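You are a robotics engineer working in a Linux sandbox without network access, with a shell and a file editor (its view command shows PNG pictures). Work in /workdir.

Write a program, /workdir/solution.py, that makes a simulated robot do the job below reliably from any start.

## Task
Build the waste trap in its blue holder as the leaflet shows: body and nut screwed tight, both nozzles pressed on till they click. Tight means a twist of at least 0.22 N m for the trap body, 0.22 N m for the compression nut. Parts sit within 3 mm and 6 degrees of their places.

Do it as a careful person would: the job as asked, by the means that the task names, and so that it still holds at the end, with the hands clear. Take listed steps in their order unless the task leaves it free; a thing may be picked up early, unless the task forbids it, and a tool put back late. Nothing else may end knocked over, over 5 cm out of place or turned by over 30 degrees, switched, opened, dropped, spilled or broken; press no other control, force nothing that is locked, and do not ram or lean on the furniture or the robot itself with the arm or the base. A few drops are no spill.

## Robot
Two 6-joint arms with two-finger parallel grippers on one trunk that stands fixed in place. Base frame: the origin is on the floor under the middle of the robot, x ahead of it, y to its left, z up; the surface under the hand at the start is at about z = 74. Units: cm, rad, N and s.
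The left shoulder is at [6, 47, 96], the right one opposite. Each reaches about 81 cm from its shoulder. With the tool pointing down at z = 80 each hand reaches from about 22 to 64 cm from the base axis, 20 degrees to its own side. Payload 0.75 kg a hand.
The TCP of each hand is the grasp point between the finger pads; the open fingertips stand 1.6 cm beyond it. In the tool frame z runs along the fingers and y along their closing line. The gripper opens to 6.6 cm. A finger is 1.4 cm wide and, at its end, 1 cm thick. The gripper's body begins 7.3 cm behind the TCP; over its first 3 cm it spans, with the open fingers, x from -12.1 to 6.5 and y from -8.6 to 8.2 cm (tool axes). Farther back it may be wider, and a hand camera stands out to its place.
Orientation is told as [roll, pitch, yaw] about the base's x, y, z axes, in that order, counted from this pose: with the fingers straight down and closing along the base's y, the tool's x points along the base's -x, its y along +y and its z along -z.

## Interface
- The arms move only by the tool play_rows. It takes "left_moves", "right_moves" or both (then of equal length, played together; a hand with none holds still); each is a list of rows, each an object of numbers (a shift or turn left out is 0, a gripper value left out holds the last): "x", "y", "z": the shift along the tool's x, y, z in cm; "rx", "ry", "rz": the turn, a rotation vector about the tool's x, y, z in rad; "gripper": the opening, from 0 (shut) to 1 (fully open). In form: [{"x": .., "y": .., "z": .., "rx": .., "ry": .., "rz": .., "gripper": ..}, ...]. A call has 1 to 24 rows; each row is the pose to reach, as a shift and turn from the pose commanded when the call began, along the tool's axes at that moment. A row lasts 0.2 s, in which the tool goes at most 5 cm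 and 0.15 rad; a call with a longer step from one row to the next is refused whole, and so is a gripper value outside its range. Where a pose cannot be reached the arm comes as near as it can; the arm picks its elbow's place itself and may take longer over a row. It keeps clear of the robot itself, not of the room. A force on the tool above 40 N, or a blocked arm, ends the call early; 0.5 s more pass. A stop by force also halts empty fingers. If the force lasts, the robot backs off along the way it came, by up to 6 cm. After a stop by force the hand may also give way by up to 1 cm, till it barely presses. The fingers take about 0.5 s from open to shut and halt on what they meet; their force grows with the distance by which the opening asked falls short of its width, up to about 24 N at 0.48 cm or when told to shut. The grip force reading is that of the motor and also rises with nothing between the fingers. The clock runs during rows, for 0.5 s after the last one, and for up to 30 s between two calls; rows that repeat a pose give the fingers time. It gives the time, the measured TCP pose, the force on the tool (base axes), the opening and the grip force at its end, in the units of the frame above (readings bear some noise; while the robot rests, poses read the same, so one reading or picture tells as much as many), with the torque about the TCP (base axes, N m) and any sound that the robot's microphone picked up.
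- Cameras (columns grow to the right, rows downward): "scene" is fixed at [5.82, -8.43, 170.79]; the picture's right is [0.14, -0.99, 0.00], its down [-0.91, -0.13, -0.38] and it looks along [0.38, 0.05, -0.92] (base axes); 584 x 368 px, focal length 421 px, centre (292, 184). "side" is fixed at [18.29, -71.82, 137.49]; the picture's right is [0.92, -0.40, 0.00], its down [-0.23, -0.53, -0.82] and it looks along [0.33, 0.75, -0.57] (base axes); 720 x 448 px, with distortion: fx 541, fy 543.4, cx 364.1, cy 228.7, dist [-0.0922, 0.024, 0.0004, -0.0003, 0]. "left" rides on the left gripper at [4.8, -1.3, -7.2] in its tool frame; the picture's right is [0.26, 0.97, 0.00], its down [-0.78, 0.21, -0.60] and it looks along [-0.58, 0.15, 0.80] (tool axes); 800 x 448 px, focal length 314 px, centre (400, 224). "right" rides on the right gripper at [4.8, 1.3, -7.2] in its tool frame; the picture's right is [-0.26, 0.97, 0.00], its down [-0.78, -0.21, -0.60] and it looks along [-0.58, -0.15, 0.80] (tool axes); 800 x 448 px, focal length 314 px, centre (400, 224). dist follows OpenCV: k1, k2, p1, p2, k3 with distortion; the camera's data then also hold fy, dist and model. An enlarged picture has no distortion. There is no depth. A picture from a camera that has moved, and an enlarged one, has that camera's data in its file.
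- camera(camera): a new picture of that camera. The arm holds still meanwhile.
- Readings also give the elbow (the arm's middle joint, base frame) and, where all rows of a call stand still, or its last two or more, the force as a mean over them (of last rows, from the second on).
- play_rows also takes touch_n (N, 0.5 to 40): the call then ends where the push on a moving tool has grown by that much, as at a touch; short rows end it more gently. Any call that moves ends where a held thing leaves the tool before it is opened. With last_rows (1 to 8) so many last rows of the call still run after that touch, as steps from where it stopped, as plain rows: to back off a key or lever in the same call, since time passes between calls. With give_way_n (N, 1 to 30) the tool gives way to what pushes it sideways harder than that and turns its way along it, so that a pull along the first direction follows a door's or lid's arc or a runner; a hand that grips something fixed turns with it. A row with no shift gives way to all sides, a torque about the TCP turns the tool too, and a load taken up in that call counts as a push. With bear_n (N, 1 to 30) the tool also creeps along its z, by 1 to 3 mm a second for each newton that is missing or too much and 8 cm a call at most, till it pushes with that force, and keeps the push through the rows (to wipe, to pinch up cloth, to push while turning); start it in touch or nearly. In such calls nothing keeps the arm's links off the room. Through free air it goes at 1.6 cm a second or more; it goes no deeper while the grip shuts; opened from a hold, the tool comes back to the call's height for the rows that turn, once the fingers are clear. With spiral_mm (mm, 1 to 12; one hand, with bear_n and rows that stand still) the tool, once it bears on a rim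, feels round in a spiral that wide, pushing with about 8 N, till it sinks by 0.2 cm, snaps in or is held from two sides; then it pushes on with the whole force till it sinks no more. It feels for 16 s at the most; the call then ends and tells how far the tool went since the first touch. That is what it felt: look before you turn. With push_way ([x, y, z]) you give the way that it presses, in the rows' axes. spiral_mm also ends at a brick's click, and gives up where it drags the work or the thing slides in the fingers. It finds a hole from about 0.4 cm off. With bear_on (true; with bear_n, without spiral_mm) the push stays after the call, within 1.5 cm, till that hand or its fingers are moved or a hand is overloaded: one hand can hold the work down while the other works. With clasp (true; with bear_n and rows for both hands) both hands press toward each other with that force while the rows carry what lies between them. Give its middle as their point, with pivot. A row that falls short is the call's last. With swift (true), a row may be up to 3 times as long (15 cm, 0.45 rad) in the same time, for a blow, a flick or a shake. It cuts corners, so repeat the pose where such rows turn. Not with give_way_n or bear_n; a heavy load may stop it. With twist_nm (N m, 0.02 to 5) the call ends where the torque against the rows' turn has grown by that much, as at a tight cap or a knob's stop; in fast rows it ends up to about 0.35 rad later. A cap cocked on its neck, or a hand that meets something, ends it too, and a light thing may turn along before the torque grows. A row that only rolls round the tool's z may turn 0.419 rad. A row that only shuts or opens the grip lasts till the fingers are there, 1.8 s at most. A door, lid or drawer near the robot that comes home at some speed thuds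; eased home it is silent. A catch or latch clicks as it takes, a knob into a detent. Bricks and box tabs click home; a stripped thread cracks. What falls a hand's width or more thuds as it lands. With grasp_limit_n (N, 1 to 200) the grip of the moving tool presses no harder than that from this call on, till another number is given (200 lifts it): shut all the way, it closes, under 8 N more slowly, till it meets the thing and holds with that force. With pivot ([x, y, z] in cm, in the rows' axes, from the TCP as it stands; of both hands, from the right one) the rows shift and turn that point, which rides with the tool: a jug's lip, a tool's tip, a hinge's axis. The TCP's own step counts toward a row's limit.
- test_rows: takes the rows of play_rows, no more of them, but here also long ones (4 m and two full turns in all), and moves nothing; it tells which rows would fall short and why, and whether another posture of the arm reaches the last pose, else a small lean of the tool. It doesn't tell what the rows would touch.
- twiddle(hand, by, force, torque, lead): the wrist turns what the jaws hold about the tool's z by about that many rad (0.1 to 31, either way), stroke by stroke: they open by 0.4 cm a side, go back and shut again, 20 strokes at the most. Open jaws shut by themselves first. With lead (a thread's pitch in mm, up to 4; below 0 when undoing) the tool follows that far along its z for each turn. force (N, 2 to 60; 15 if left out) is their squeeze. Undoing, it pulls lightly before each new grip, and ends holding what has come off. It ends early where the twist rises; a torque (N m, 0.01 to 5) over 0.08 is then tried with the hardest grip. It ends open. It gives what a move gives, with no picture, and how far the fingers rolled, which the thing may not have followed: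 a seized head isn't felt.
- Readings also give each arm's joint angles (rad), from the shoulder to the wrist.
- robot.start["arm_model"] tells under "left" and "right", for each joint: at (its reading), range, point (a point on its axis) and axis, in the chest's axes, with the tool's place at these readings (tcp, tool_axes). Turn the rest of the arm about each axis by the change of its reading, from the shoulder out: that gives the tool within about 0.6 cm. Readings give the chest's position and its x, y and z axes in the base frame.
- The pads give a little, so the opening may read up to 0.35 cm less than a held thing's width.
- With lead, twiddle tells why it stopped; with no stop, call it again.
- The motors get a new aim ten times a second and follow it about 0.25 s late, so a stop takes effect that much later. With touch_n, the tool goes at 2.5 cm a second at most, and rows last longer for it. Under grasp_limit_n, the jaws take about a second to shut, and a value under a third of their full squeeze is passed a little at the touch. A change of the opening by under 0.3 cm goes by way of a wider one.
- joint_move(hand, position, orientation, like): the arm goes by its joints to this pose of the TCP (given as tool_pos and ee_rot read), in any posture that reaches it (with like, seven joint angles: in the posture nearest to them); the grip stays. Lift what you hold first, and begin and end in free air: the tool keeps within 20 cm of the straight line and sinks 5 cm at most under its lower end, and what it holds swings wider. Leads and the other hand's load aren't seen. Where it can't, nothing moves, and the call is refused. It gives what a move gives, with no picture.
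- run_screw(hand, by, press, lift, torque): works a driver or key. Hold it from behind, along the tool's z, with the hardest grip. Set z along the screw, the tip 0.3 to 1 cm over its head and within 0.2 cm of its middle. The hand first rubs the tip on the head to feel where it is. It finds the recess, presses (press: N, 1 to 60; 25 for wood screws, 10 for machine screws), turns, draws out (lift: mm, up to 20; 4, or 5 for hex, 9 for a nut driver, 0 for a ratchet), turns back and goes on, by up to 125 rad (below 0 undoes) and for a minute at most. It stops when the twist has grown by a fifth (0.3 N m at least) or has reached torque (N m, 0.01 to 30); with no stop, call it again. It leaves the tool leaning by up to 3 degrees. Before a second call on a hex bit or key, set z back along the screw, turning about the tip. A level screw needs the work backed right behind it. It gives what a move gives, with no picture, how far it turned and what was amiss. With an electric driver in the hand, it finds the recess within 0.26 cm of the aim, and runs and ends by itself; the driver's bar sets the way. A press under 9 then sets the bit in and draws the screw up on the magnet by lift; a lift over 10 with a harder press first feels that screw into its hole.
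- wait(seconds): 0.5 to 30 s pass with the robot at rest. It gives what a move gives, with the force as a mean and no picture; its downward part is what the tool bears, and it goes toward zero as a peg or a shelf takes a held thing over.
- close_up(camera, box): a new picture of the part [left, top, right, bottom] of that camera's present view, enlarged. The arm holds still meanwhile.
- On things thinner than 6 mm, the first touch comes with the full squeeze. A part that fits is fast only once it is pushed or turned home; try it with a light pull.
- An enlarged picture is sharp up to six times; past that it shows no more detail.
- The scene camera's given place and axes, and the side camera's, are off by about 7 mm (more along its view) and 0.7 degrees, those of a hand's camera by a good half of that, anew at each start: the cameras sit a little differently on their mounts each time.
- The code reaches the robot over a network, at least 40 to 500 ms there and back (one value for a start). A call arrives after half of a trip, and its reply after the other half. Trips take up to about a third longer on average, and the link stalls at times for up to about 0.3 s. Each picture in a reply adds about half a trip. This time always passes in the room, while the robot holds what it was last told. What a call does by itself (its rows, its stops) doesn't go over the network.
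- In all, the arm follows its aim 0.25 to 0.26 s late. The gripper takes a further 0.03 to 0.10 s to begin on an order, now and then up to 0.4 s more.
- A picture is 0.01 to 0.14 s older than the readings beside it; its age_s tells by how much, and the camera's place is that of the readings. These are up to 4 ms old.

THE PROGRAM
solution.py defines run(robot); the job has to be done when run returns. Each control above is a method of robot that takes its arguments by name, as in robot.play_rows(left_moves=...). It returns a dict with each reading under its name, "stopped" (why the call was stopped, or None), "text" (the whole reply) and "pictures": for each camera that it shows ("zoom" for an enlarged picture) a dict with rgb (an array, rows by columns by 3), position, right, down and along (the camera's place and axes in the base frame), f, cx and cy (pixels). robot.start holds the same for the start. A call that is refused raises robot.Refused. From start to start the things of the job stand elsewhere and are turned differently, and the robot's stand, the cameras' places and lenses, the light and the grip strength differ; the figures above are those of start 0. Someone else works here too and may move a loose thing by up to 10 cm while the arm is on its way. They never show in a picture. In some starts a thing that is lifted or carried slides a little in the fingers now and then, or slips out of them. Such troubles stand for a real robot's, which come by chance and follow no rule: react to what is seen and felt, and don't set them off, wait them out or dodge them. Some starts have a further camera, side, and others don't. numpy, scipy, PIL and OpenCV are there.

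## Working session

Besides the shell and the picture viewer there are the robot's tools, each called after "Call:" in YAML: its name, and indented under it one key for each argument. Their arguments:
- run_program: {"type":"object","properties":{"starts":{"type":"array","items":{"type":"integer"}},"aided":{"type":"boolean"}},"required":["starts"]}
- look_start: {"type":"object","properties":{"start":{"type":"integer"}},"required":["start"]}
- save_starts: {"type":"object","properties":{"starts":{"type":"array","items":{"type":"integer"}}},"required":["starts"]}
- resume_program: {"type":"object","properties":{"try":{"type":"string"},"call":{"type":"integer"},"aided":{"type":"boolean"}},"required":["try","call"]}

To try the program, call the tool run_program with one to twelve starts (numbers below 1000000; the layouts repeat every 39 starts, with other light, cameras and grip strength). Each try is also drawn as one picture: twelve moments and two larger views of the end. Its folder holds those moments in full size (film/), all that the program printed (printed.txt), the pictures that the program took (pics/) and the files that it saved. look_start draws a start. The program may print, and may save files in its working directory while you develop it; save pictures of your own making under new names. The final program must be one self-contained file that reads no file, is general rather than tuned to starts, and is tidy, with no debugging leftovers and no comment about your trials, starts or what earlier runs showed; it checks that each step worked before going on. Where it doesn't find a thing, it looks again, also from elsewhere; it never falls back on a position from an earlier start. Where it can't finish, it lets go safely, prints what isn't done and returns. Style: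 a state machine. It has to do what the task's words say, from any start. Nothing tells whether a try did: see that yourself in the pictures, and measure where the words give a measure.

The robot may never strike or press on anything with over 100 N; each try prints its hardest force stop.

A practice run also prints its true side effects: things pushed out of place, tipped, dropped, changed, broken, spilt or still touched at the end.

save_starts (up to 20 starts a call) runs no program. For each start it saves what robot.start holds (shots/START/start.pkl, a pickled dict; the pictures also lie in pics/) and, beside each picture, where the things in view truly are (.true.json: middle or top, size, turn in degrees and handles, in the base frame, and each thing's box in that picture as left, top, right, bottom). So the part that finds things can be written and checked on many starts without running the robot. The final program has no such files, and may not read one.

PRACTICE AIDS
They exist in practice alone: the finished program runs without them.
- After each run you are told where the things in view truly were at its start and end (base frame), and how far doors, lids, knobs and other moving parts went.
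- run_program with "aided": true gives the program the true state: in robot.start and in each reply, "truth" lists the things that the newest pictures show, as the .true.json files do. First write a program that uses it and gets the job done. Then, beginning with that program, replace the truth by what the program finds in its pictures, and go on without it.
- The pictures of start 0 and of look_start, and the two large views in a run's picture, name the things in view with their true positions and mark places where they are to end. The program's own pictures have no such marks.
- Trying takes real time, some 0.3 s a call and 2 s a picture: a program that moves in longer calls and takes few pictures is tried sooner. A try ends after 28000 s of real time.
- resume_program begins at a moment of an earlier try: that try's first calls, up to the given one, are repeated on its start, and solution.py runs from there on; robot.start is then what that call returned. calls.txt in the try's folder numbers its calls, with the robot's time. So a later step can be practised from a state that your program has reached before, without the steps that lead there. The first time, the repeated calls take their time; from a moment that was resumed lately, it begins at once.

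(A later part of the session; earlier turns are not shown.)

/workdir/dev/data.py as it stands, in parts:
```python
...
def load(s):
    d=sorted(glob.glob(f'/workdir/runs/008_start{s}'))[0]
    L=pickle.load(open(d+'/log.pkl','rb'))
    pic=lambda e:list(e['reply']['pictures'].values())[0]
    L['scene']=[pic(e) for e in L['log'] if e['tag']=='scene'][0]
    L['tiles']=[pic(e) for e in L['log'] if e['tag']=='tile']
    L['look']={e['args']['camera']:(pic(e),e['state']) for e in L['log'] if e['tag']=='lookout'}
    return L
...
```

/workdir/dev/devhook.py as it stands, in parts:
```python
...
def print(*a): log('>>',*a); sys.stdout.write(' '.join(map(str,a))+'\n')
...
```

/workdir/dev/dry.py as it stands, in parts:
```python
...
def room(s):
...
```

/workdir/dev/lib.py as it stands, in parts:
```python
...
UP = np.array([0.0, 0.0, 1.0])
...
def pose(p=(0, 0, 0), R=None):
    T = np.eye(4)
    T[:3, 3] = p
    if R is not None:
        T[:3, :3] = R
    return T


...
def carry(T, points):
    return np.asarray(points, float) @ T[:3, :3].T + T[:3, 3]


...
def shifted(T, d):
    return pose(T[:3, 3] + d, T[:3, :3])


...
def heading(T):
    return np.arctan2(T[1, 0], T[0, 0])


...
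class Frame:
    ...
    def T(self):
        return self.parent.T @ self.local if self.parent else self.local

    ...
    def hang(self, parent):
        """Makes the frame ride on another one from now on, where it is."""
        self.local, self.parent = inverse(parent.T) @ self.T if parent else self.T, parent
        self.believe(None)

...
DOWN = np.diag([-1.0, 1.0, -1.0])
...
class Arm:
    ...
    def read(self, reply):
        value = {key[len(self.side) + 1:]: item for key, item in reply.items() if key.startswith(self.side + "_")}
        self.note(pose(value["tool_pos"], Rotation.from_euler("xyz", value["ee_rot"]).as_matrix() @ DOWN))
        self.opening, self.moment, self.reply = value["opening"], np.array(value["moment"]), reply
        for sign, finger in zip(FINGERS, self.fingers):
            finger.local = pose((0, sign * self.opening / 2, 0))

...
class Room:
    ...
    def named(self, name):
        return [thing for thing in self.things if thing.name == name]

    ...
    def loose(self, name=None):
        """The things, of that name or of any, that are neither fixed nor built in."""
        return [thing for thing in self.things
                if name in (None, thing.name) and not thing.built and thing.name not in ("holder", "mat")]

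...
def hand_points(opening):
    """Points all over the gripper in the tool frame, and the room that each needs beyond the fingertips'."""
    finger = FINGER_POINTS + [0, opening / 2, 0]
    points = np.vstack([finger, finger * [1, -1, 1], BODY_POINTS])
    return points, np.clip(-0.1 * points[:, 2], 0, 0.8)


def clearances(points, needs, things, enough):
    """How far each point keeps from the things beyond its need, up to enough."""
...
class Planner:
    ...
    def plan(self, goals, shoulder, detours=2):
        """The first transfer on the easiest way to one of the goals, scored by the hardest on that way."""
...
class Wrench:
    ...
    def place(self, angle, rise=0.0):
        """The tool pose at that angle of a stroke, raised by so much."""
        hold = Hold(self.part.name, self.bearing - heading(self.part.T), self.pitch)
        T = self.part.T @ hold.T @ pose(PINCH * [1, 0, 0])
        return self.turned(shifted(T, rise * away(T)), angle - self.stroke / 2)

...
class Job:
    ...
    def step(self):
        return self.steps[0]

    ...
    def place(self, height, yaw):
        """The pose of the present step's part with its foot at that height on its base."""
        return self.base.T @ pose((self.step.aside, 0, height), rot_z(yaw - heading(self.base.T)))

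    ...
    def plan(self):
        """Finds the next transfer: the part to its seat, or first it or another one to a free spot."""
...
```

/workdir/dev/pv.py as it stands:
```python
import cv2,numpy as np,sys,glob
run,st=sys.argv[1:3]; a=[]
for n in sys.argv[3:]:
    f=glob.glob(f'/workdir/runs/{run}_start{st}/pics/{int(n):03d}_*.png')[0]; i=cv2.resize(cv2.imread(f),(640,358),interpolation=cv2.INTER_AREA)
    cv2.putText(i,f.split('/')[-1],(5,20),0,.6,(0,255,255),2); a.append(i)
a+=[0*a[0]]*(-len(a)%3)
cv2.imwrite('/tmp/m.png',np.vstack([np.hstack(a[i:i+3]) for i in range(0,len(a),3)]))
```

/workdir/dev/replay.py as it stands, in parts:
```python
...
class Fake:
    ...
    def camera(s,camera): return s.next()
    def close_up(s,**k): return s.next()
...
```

View /tmp/m.png

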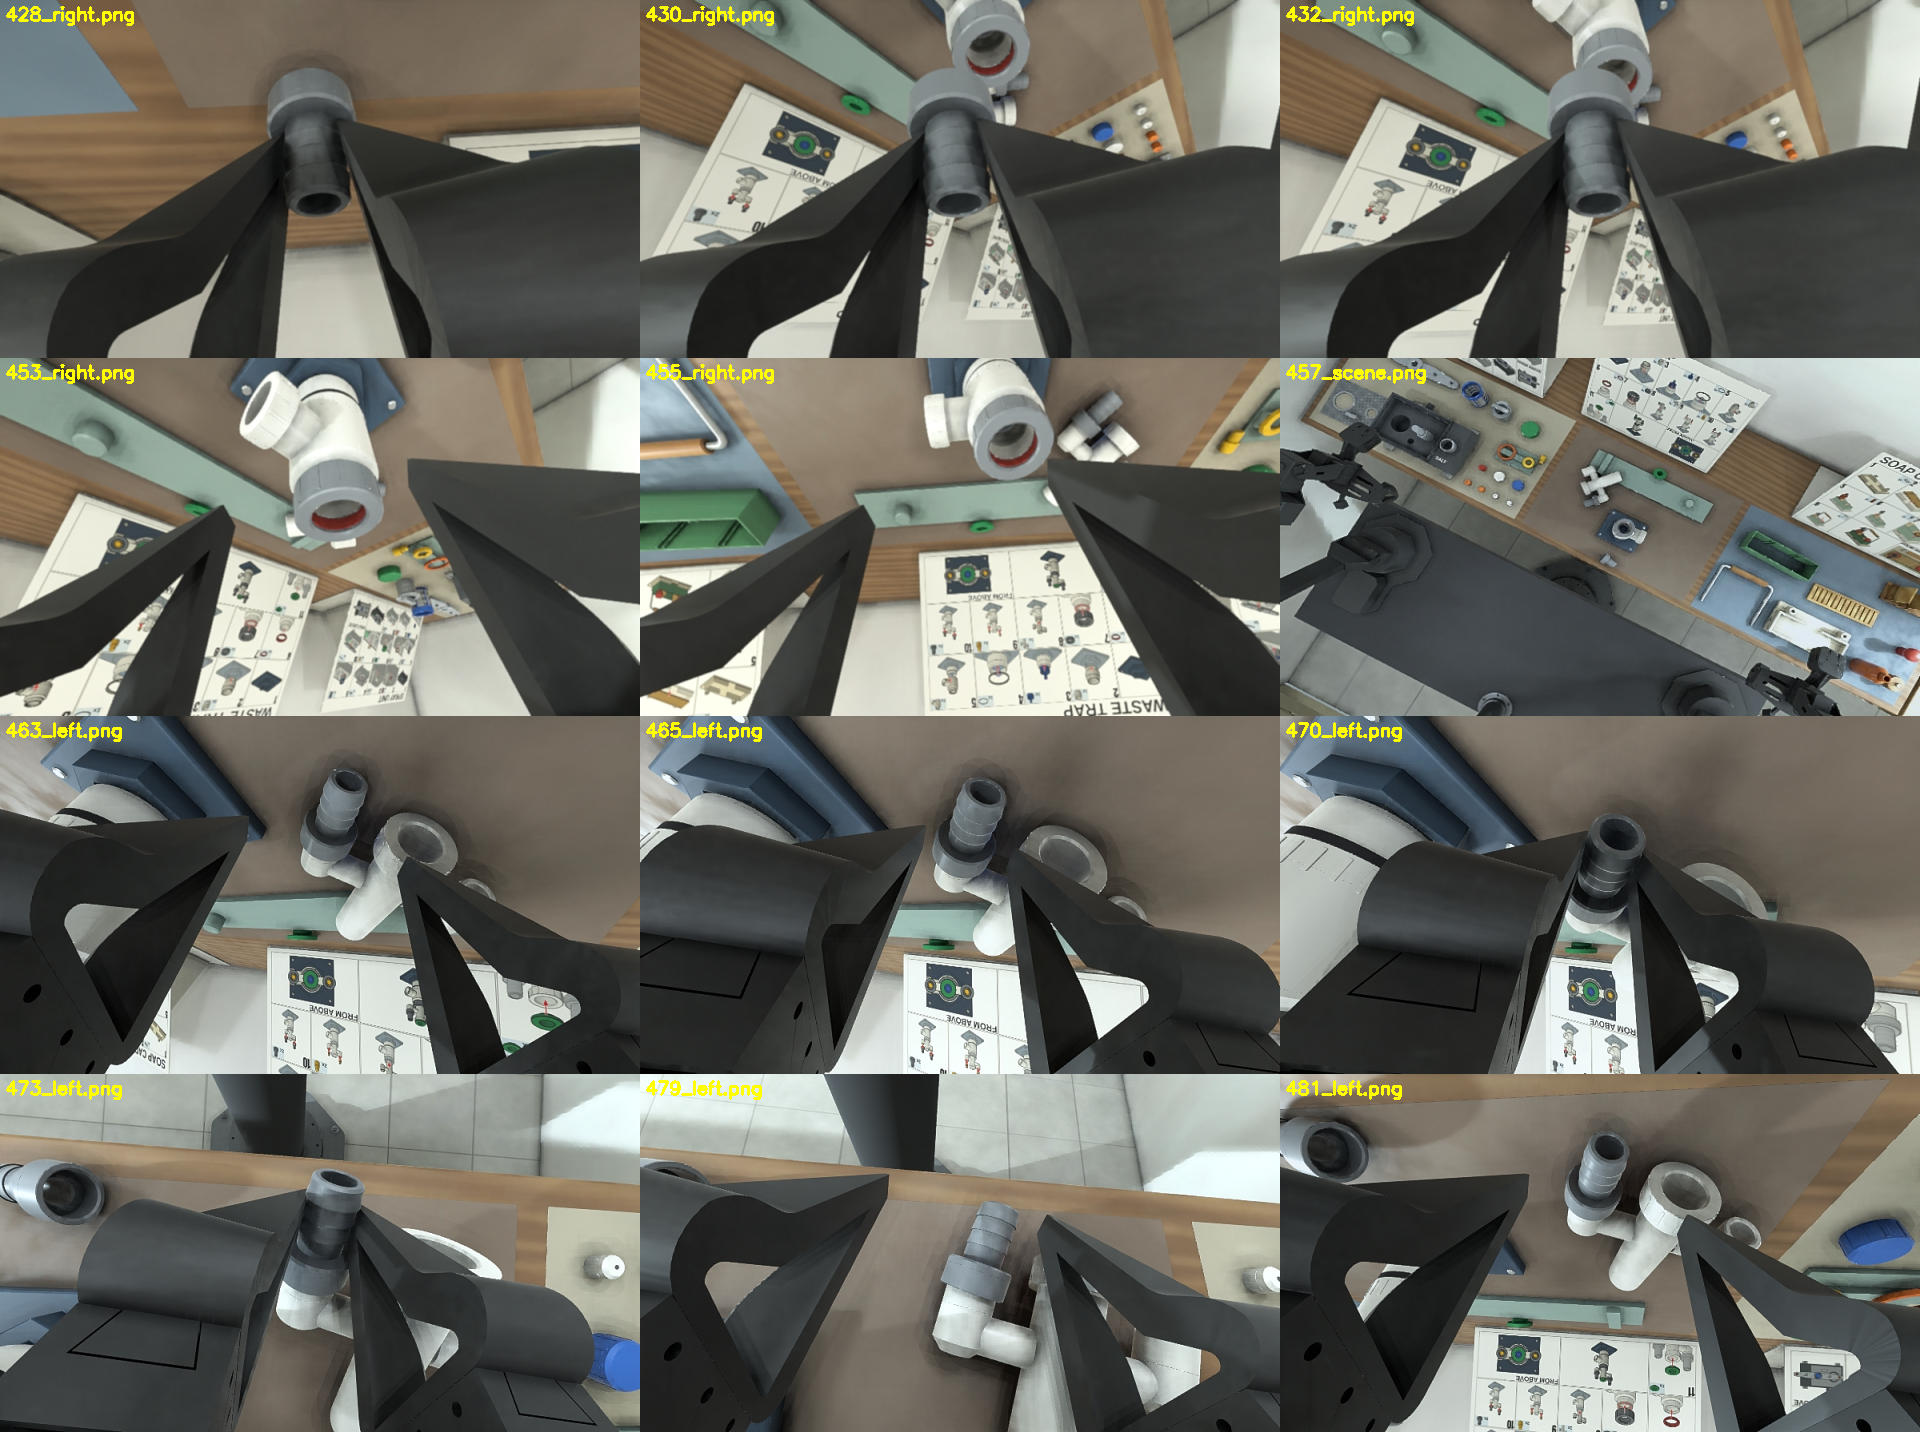

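```bash
cd /workdir; python3 dev/pv.py 040 333 374 376 387 389 391 396 398 400 420 422 424 428; python3 - <<'E'
import json,glob,numpy as np
for n in (374,376,387,389,391,396,398,400,420,422,424,428):
    j=json.load(open(glob.glob(f'/workdir/runs/040_start333/pics/{n}_*.json')[0])); print(n,np.round(j['position'],1),np.round(j['along'],2))
E
```

```text
374 [ 34.5 -13.8 103.4] [ 0.74  0.56 -0.38]
376 [ 34.9 -14.  101.9] [ 0.73  0.56 -0.39]
387 [ 34.6 -14.3 102.2] [ 0.74  0.56 -0.38]
389 [ 38.7 -25.3  88.4] [ 0.71  0.26 -0.66]
391 [ 38.8 -25.2  87.2] [ 0.7   0.27 -0.66]
396 [ 39.  -25.1  86.2] [ 0.71  0.26 -0.66]
398 [ 36.9  -4.1 106. ] [ 0.47  0.6  -0.65]
400 [ 37.   -4.2 104.5] [ 0.47  0.59 -0.65]
420 [ 36.4  -5.2 107.4] [ 0.49  0.61 -0.63]
422 [ 57.8 -26.   87.4] [ 0.83  0.11 -0.55]
424 [ 58.  -26.   85.8] [ 0.83  0.11 -0.54]
428 [ 58.5 -25.8  84.9] [ 0.83  0.1  -0.55]
```

View /tmp/m.png

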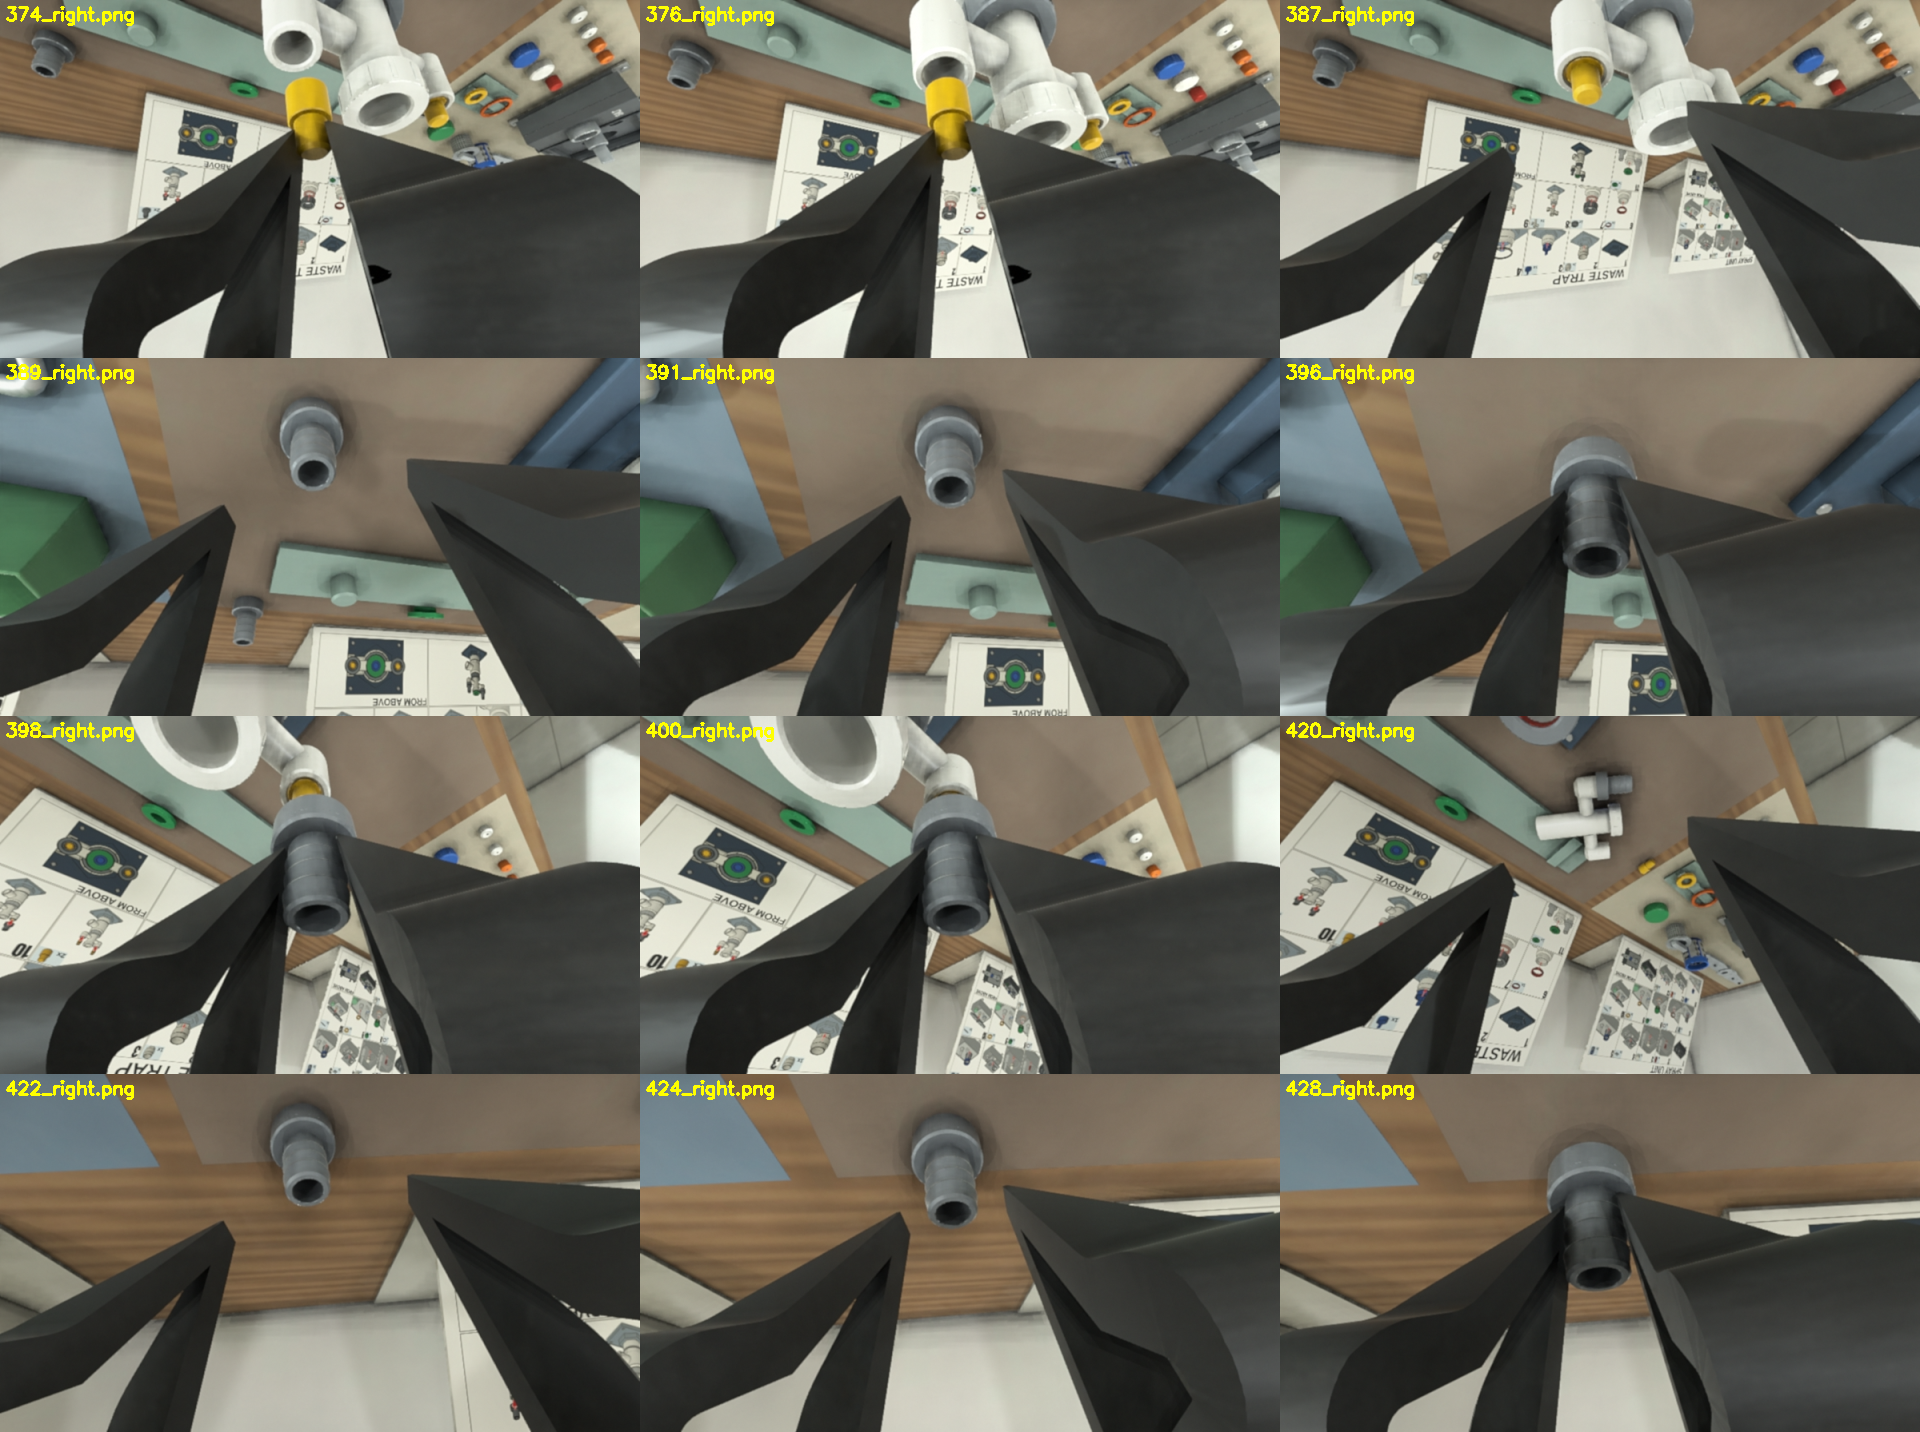

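```bash
cd /workdir; cat > solution.py <<'E'
def run(robot):
    print(robot.start["text"])
    r=robot.camera(camera="right"); r=robot.close_up(camera="side",box=[250,100,470,300]) if "side" in robot.start.get("pictures",{}) else robot.camera(camera="scene")
    print([ (u['name'],u['centre'],u['tilt'],u['yaw']) for u in r.get('truth',[]) if u['centre'][2]>80])
E
grep -n "900.8\|936.8\|939.6\|942.6" runs/040_start333/calls.txt; ls runs/040_start333/film
```

```text
380:380 900.8 s camera
400:400 936.8 s play_rows
401:401 939.6 s play_rows
402:402 942.6 s play_rows
00_0s.png
01_69s.png
02_144s.png
03_230s.png
04_362s.png
05_567s.png
06_882s.png
07_1066s.png
08_1288s.png
09_1523s.png
10_1825s.png
11_1877s.png
```

Call:
resume_program:
  try: "040_start333"
  call: 401
  aided: true

```text
start 333: the program ran to its end; ended at 939 s after 2 calls; force stops 1, the hardest at 40 N; side effects: none; picture: runs/041_start333/film.png
truly, at the start (base frame, cm): trap bottom middle [32.4, 3.4, 76.8], turned -13.0 degrees; crumb catcher middle [48.1, 9.1, 76.5], turned -108.0 degrees; large seal middle [58.5, 11.0, 75.8], turned -90.0 degrees; cone washer middle [33.1, 11.9, 74.4], turned -113.0 degrees; inlet pipe middle [51.7, -4.4, 79.7], turned -95.0 degrees; check valve middle [67.4, -18.5, 75.4], turned -13.0 degrees; check valve middle [31.9, -11.6, 75.4], turned -167.0 degrees; inlet washer middle [63.1, -4.5, 75.0], turned -174.0 degrees; trap body middle [46.4, 21.6, 77.9], turned 79.0 degrees; compression nut middle [37.6, -19.7, 75.1], turned 5.0 degrees; hose nozzle middle [45.3, -22.8, 76.2], turned -61.0 degrees; hose nozzle middle [66.0, -24.8, 76.2], turned 39.0 degrees; cloth rail middle [39.9, -42.7, 74.7], turned -90.0 degrees;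 parts board middle [58.5, -4.0, 75.5], turned -90.0 degrees; white jet middle [33.7, 29.4, 74.6], turned -90.0 degrees; hub nut middle [40.0, 30.0, 74.9], turned -90.0 degrees
truly, at the end (base frame, cm): trap bottom middle [41.5, -4.0, 78.0], turned -30.0 degrees; crumb catcher middle [41.5, -3.9, 79.8], turned -118.0 degrees; large seal middle [41.4, -4.0, 79.5], turned -102.0 degrees; cone washer middle [41.5, -4.0, 87.6], turned -128.0 degrees; inlet pipe middle [41.5, -4.0, 89.5], turned -45.0 degrees; check valve middle [44.9, -7.4, 93.1], turned 47.0 degrees; check valve middle [38.1, -0.6, 93.1], turned -48.0 degrees; inlet washer middle [63.1, -4.5, 75.0], turned -175.0 degrees; trap body middle [41.5, -5.5, 83.6], turned -90.0 degrees; compression nut middle [41.5, -4.0, 87.3], turned -168.0 degrees; hose nozzle middle [38.1, -0.7, 94.6], turned 9.0 degrees; hose nozzle middle [40.9, -19.9, 75.4], turned 86.0 degrees; parts board middle [58.5, -4.0, 75.5], turned -90.0 degrees; orange jet middle [33.7, 43.5, 74.8], turned -90.0 degrees; orange jet middle [33.7, 38.8, 74.8], turned -90.0 degrees; white jet middle [33.7, 34.1, 74.6], turned -90.0 degrees
time: 938.2
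left_tool_pos: [23.55, 45.17, 106.04]
left_ee_rot: [-0.027, -0.008, 0.003]
left_force: [0.0, -0.8, -0.6]
left_mean force: [0.05, 0.06, -0.15]
left_moment: [0.03, -0.02, 0.0]
left_opening: 6.57
left_grip_force: 0.1
left_joint angles: [0.073, -0.618, 0.0, 2.117, 0.026, 1.63, 0.079]
left_elbow: [-6.5, 47.95, 124.22]
right_tool_pos: [42.01, -8.77, 91.56]
right_ee_rot: [-0.051, -0.481, 1.082]
right_force: [5.3, 4.2, -4.7]
right_mean force: [4.41, 3.92, -4.97]
right_moment: [-0.11, 0.21, -0.01]
right_opening: 2.81
right_grip_force: 0.1
right_joint angles: [0.782, 0.361, 0.0, 1.648, 0.143, 0.661, -0.38]
right_elbow: [17.45, -35.73, 121.96]
right joints allow a turn about the tool's z of: [3.316, -2.618]
chest position: [-0.0, -0.0, 96.0]
chest axes: [[1.0, 0.0, 0.0], [0.0, 1.0, 0.0], [0.0, 0.0, 1.0]]
stops so far: 1, the hardest at 40 N
[('cone washer', [41.5, -4.0, 87.6], 0, -128.0), ('inlet pipe', [41.5, -4.0, 89.5], 0, -45.0), ('check valve', [44.9, -7.4, 93.1], 0, 47.0), ('check valve', [38.1, -0.6, 93.1], 0, -48.0), ('trap body', [41.5, -5.5, 83.6], 0, -90.0), ('compression nut', [41.5, -4.0, 87.3], 0, -168.0), ('hose nozzle', [38.1, -0.7, 94.6], 4, 9.0)]
```

```bash
cd /workdir; cp dev/bak/i/solution.py solution.py; python3 - <<'E'
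import re,glob,collections
res=collections.defaultdict(list)
for f in sorted(glob.glob('runs/03[478]_start*/log.txt')+glob.glob('runs/02[68]_start*/log.txt')):
    t={int(l.split()[0]):float(l.split()[1]) for l in open(f.replace('log.txt','calls.txt')) if l[0].isdigit()}
    for l in open(f):
        m=re.match(r'release \[(\d+)\] t=\d+ (\w+)',l)
        if m:
            n=int(m[1])
            if n+2 in t: res[m[2]].append((round(t[n+2]-t[n+1]-(t[n+1]-t[n])+1,1),f.split('/')[1],n))
for k,v in res.items():
    d=sorted(x[0] for x in v); print(k,len(d),'median',d[len(d)//2],'top',sorted(v)[-6:])
E
cd dev; cat > t1.py <<'E'
exec(open('/workdir/dev/dry.py').read().split("if __name__")[0])
j=room(21)
while j.steps:
    if j.step.name=='nozzle':
        j.plan(); w=j.way; T=w.goal@w.hold.T; pipe=j.room.named('pipe')[0]
        for deeper in (0,.45,.8):
            print([round(clearances(carry(shifted(T,-deeper*UP),hand_points(o)[0]),0*hand_points(o)[1],[pipe],2).min(),2) for o in (2.0,2.88)],end=' ')
        print(w.arm.side,round(w.score,2),'pitch',w.hold.pitch,'heading',np.degrees(heading(T@pose(R=DOWN))),w.thing.middle)
        p=w.thing
    else: p=j.room.loose(j.step.name)[0]
    p.local=j.place(j.step.seat,-np.pi/2); p.hang(j.base); p.built=True; j.steps.pop(0)
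E
python3 t1.py
```

```text
bottom 52 median 1.5 top [(1.9, '034_start286', 37), (2.0, '037_start108', 44), (2.1, '034_start277', 35), (2.1, '037_start69', 43), (2.3, '026_start126', 36), (2.3, '038_start69', 42)]
catcher 51 median 1.4 top [(2.1, '037_start73', 60), (2.1, '038_start147', 67), (2.2, '026_start137', 62), (2.4, '026_start136', 56), (2.4, '034_start282', 61), (2.4, '034_start292', 62)]
seal 52 median 1.2 top [(1.9, '026_start126', 95), (2.0, '026_start127', 88), (2.0, '034_start282', 88), (2.1, '028_start217', 85), (2.1, '034_start286', 136), (2.2, '034_start294', 85)]
body 103 median 1.3 top [(2.1, '026_start121', 117), (2.1, '034_start275', 157), (2.1, '034_start283', 131), (2.1, '034_start286', 216), (2.2, '037_start108', 145), (2.4, '038_start147', 165)]
cone 51 median 1.2 top [(1.9, '028_start200', 222), (1.9, '034_start275', 228), (2.0, '037_start29', 238), (2.0, '037_start68', 279), (2.1, '037_start107', 249), (2.5, '034_start286', 241)]
nut 101 median 1.2 top [(2.0, '037_start69', 436), (2.1, '026_start121', 217), (2.1, '037_start29', 261), (2.1, '037_start69', 356), (2.2, '026_start127', 226), (2.3, '034_start277', 289)]
pipe 68 median 1.3 top [(2.0, '034_start275', 490), (2.0, '037_start107', 412), (2.0, '037_start108', 414), (2.1, '028_start215', 351), (2.3, '026_start137', 320), (2.4, '037_start108', 550)]
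valve 88 median 1.2 top [(2.0, '026_start126', 367), (2.0, '037_start27', 393), (2.0, '037_start30', 513), (2.1, '026_start138', 367), (2.1, '034_start283', 404), (2.3, '037_start107', 437)]
nozzle 90 median 1.3 top [(2.0, '028_start200', 427), (2.0, '037_start29', 489), (2.0, '037_start69', 553), (2.1, '026_start127', 400), (2.2, '037_start108', 492), (2.4, '026_start126', 420)]
washer 43 median 1.2 top [(2.0, '026_start127', 456), (2.0, '034_start275', 512), (2.0, '037_start107', 586), (2.0, '037_start108', 576), (2.1, '034_start286', 485), (2.4, '026_start126', 472)]
[np.float64(0.79), np.float64(0.63)] [np.float64(0.64), np.float64(0.62)] [np.float64(0.29), np.float64(0.41)] right -0.0 pitch 0.1 heading 45.467531883375706 [ 45.3 -22.8  76.2]
[np.float64(0.85), np.float64(0.85)] [np.float64(0.61), np.float64(0.63)] [np.float64(0.27), np.float64(0.39)] right -0.45 pitch 0.35 heading 60.467580713954646 [ 66.  -24.8  76.2]
```

```bash
cd /workdir; grep -h "cone to" runs/028_start209/log.txt runs/026_start131/log.txt | cut -c1-200; cat dev/replay.py | head -60; cat dev/p6_linkage.py; ls runs/040_start326/pics | grep png | tr '\n' ' ' | cut -c1-900
```

```text
  plan right score -1.50 pitch 38 detour False from [ 65.73 -11.59  75.23] lean 0 cone to [46.85 10.97 87.26] lean 1 cpu 2.7
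  plan right score -2.08 pitch 36 detour False from [ 65.74 -11.32  75.07] lean 18 cone to [46.85 10.97 87.26] lean 1 cpu 1.6
  plan right score -1.52 pitch 38 detour False from [ 65.43 -11.34  75.22] lean 0 cone to [46.47 11.02 87.27] lean 1 cpu 3.6
  plan right score -1.83 pitch 38 detour False from [ 65.49 -11.15  75.02] lean 18 cone to [46.47 11.02 87.27] lean 1 cpu 1.6
import sys,json,glob,pickle,time; sys.path.insert(0,'/workdir/dev')
from lib import *
np.set_printoptions(precision=2,suppress=True,linewidth=200)
def picture(g):
    p=json.load(open(g[:-3]+'json')); p['rgb']=cv2.imread(g)[:,:,::-1].copy(); return p
class Fake:
    def __init__(s,d):
        s.files=[f for f in sorted(glob.glob(f'/workdir/runs/{d}/pics/*.png')) if not f.rsplit('/',1)[1].startswith('000')]
        n=int(d.split('start')[1]); s.start=pickle.load(open(f'/workdir/shots/{n}/start.pkl','rb'))
    def next(s):
        f=s.files.pop(0); return {'pictures':{f.rsplit('_',1)[1][:-4]:picture(f)}}
    def camera(s,camera): return s.next()
    def close_up(s,**k): return s.next()
def draw(view,room,spacing=5.0):
    im=np.clip(view.rgb[:,:,::-1],0,255).astype(np.uint8).copy()
    for t in room:
        for p in Outline(view,t,room,spacing).pixels:
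            q=p.round().astype(int); im[q[1],q[0]]=(0,255,255) if hasattr(t,'name') else (255,0,255)
    return im
def surveyed(d):
    r=Fake(d); job=Job(r); room=job.room; v=room.overview(); room.revise(v)
    for arm,f in zip(job.arms,r.files): arm.note(camera_pose(picture(f))@inverse(arm.mount))
    return job,v
_reg=Room.register
def reg(self,arm,view,shown):
    t=time.time(); m=_reg(self,arm,view,shown); print(f'  register {m:.2f} {time.time()-t:.1f}s',end=' '); return m
Room.register=reg
if __name__=='__main__':
    ims=[]
    for d in sys.argv[1:]:
        job,v=surveyed(d); room=job.room; views=room.calibrate(v)
        for arm,v in zip(job.arms,views[1:]):
            print(d,arm.side,arm.gains,arm.faults[3:6],np.array([agreement(v,t,room.in_sight()) for t in room.things]).round(1)); ims.append(draw(v,room.in_sight()))
    cv2.imwrite('/tmp/m.png',np.vstack([np.hstack(ims[i:i+2]) for i in range(0,len(ims),2)]))
# ---------------------------------------------------------------- arm geometry

UPPER_ARM, FOREARM, WRIST = np.array([5.955, 0.0, 30.0]), 30.0, 19.97
DOWN = np.diag([-1.0, 1.0, -1.0])


def hand_axes(yaw, pitch=0.0):
    """Tool axes with the fingers down, then swung toward the heading yaw by pitch."""
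    return rot_z(yaw) @ rot_y(-pitch) @ DOWN


class Linkage:
    """The six joints of one arm."""

    def __init__(self, model, chest):
        self.shoulder = np.array(model["point"][1]) + chest
        self.sense = -np.sign(model["axis"][0][2])
        self.limits = np.delete(np.array(model["range"]), 2, axis=0)

    def chain(self, q):
        """Elbow, wrist and tool pose at joint angles q."""
        R = rot_z(-self.sense * q[0]) @ rot_y(q[1])
        elbow = self.shoulder + R @ UPPER_ARM
        R = R @ rot_y(q[2] - np.pi / 2)
        wrist = elbow + FOREARM * R[:, 0]
        R = R @ rot_x(-self.sense * q[3]) @ rot_y(q[4]) @ rot_x(-self.sense * q[5])
        return elbow, wrist, pose(wrist + WRIST * R[:, 0], R @ rot_y(np.pi / 2))

    def tool(self, q):
        return self.chain(q)[2]

    def solve(self, T):
        """Joint angles for a tool pose, elbow up and wrist bent down, or None beyond reach."""
        w = T[:3, 3] - WRIST * T[:3, 2] - self.shoulder
        upper, span = np.linalg.norm(UPPER_ARM), np.linalg.norm(w)
        if not 12 < span < upper + FOREARM - 0.01:
            return None
        bearing, r = np.arctan2(w[1], w[0]), np.hypot(w[0], w[1])
        tip = np.arctan2(r, w[2]) - np.arccos((upper ** 2 + span ** 2 - FOREARM ** 2) / (2 * upper * span))
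        slope = np.arctan2(upper * np.cos(tip) - w[2], r - upper * np.sin(tip))
        q1 = tip - np.arctan2(UPPER_ARM[0], UPPER_ARM[2])
        W = (rot_z(bearing) @ rot_y(slope)).T @ T[:3, :3] @ rot_y(-np.pi / 2)
        rolls = np.arctan2(W[1, 0], -W[2, 0]), np.arctan2(W[0, 1], W[0, 2])
        return np.array([-self.sense * bearing, q1, slope + np.pi / 2 - q1, -self.sense * rolls[0],
                         np.arccos(np.clip(W[0, 0], -1, 1)), -self.sense * rolls[1]])

    def allows(self, q, margin=0.0):
        """Whether q keeps off the joints' stops, a stretched elbow and a straight wrist."""
        inside = (q > self.limits[:, 0] + 0.03 + margin) & (q < self.limits[:, 1] - 0.03 - margin)
        return inside.all() and q[2] > 0.36 + margin and q[4] > 0.15 + margin

    def bearing(self, p):
        return np.arctan2(p[1] - self.shoulder[1], p[0] - self.shoulder[0])


000_left.png 000_right.png 000_scene.png 000_side.png 004_scene.png 005_zoom.png 006_zoom.png 007_zoom.png 008_zoom.png 009_zoom.png 010_zoom.png 014_left.png 015_right.png 020_right.png 023_right.png 025_right.png 030_right.png 034_right.png 037_right.png 056_right.png 062_left.png 064_left.png 074_left.png 076_left.png 079_left.png 094_left.png 096_left.png 099_left.png 104_left.png 107_left.png 109_left.png 124_left.png 127_left.png 129_left.png 136_left.png 138_left.png 141_left.png 153_left.png 156_left.png 172_left.png 186_left.png 214_left.png 219_right.png 224_scene.png 225_zoom.png 226_zoom.png 227_zoom.png 228_zoom.png 229_zoom.png 230_zoom.png 235_scene.png 236_zoom.png 237_zoom.png 238_zoom.png 239_zoom.png 240_zoom.png 241_zoom.png 246_scene.png 247_zoom.png 248_zoom.png 249_zoom.png 250_zoom.png 251_zoom.png 252_zoom.png 257_scene.png 258_zoom.png 259_zoom.png 260_zoom.png 
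```

View /workdir/runs/040_start326/film.png

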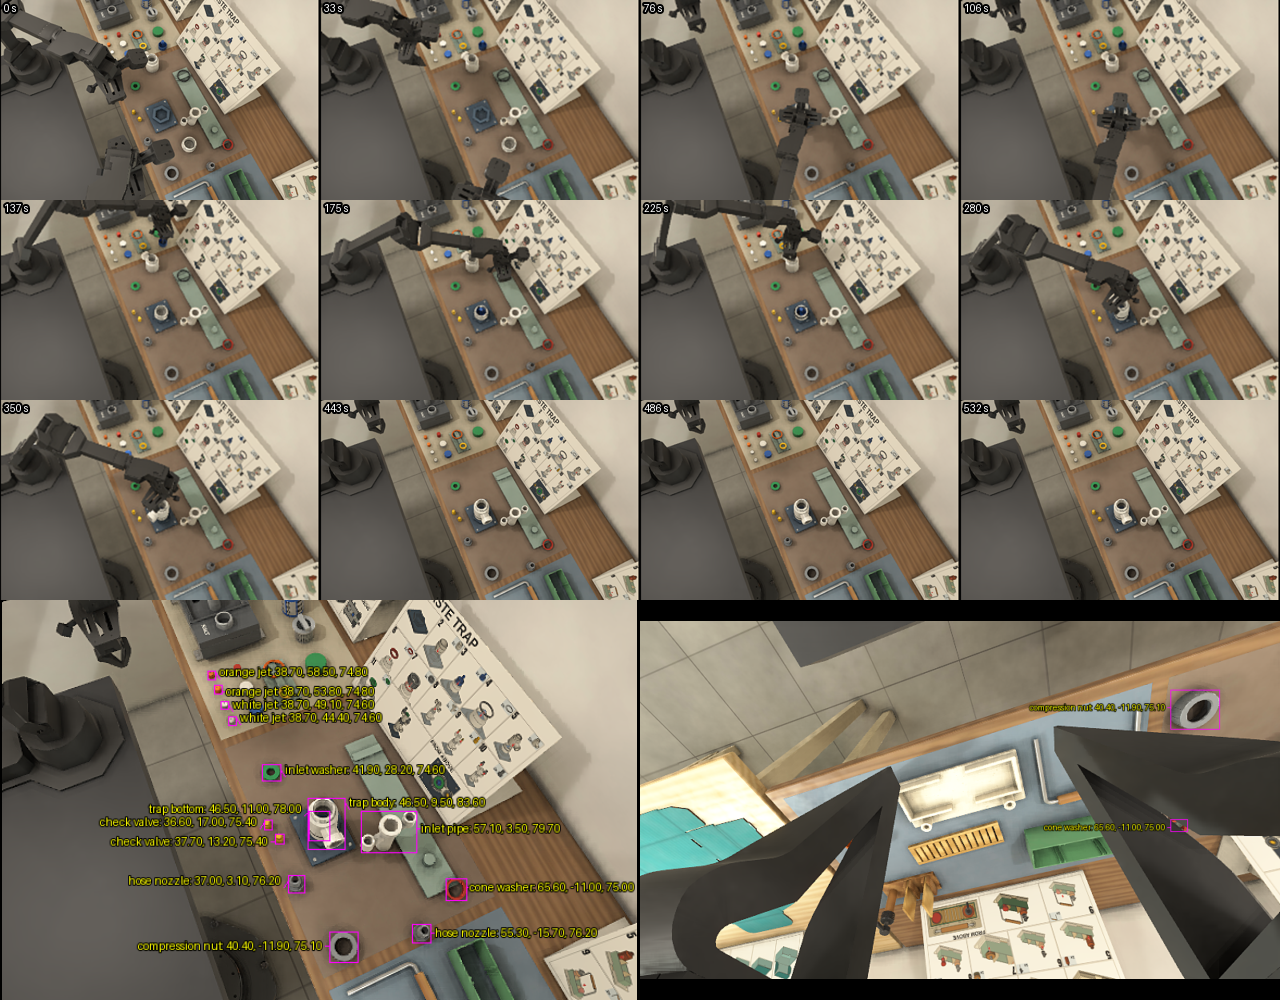

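```bash
cd /workdir; ls; ls dev; wc -l dev/p*_*.py; wc -l solution.py
```

```text
dev
pics
runs
shots
solution.py
start0
P.json
ba.py
bak
br.sh
d2.sh
data.py
devhook.py
dry.py
ed.py
exp1.py
gen.py
gen2.py
kin.py
lg.sh
lib.py
mk.sh
mont.py
mv.py
nt.py
old
p0_head.py
p1_solid.py
p2_fit.py
p3_steps.py
p4_shapes.py
p5_find.py
p6_linkage.py
p7_arm.py
p8_room.py
p9_plan.py
pa_wrench.py
pb_job.py
plantest.py
pt.sh
pv.py
r27.py
replay.py
rooms
rt.py
sh.py
shapes0.py
show.py
smoke.py
sq.py
t1.py
tr.py
viz.py
why.py
xlib.py
   105 dev/p0_head.py
   158 dev/p1_solid.py
   289 dev/p2_fit.py
    38 dev/p3_steps.py
    81 dev/p4_shapes.py
   226 dev/p5_find.py
    55 dev/p6_linkage.py
   204 dev/p7_arm.py
   164 dev/p8_room.py
   285 dev/p9_plan.py
    80 dev/pa_wrench.py
   496 dev/pb_job.py
  2181 total
2181 solution.py
```

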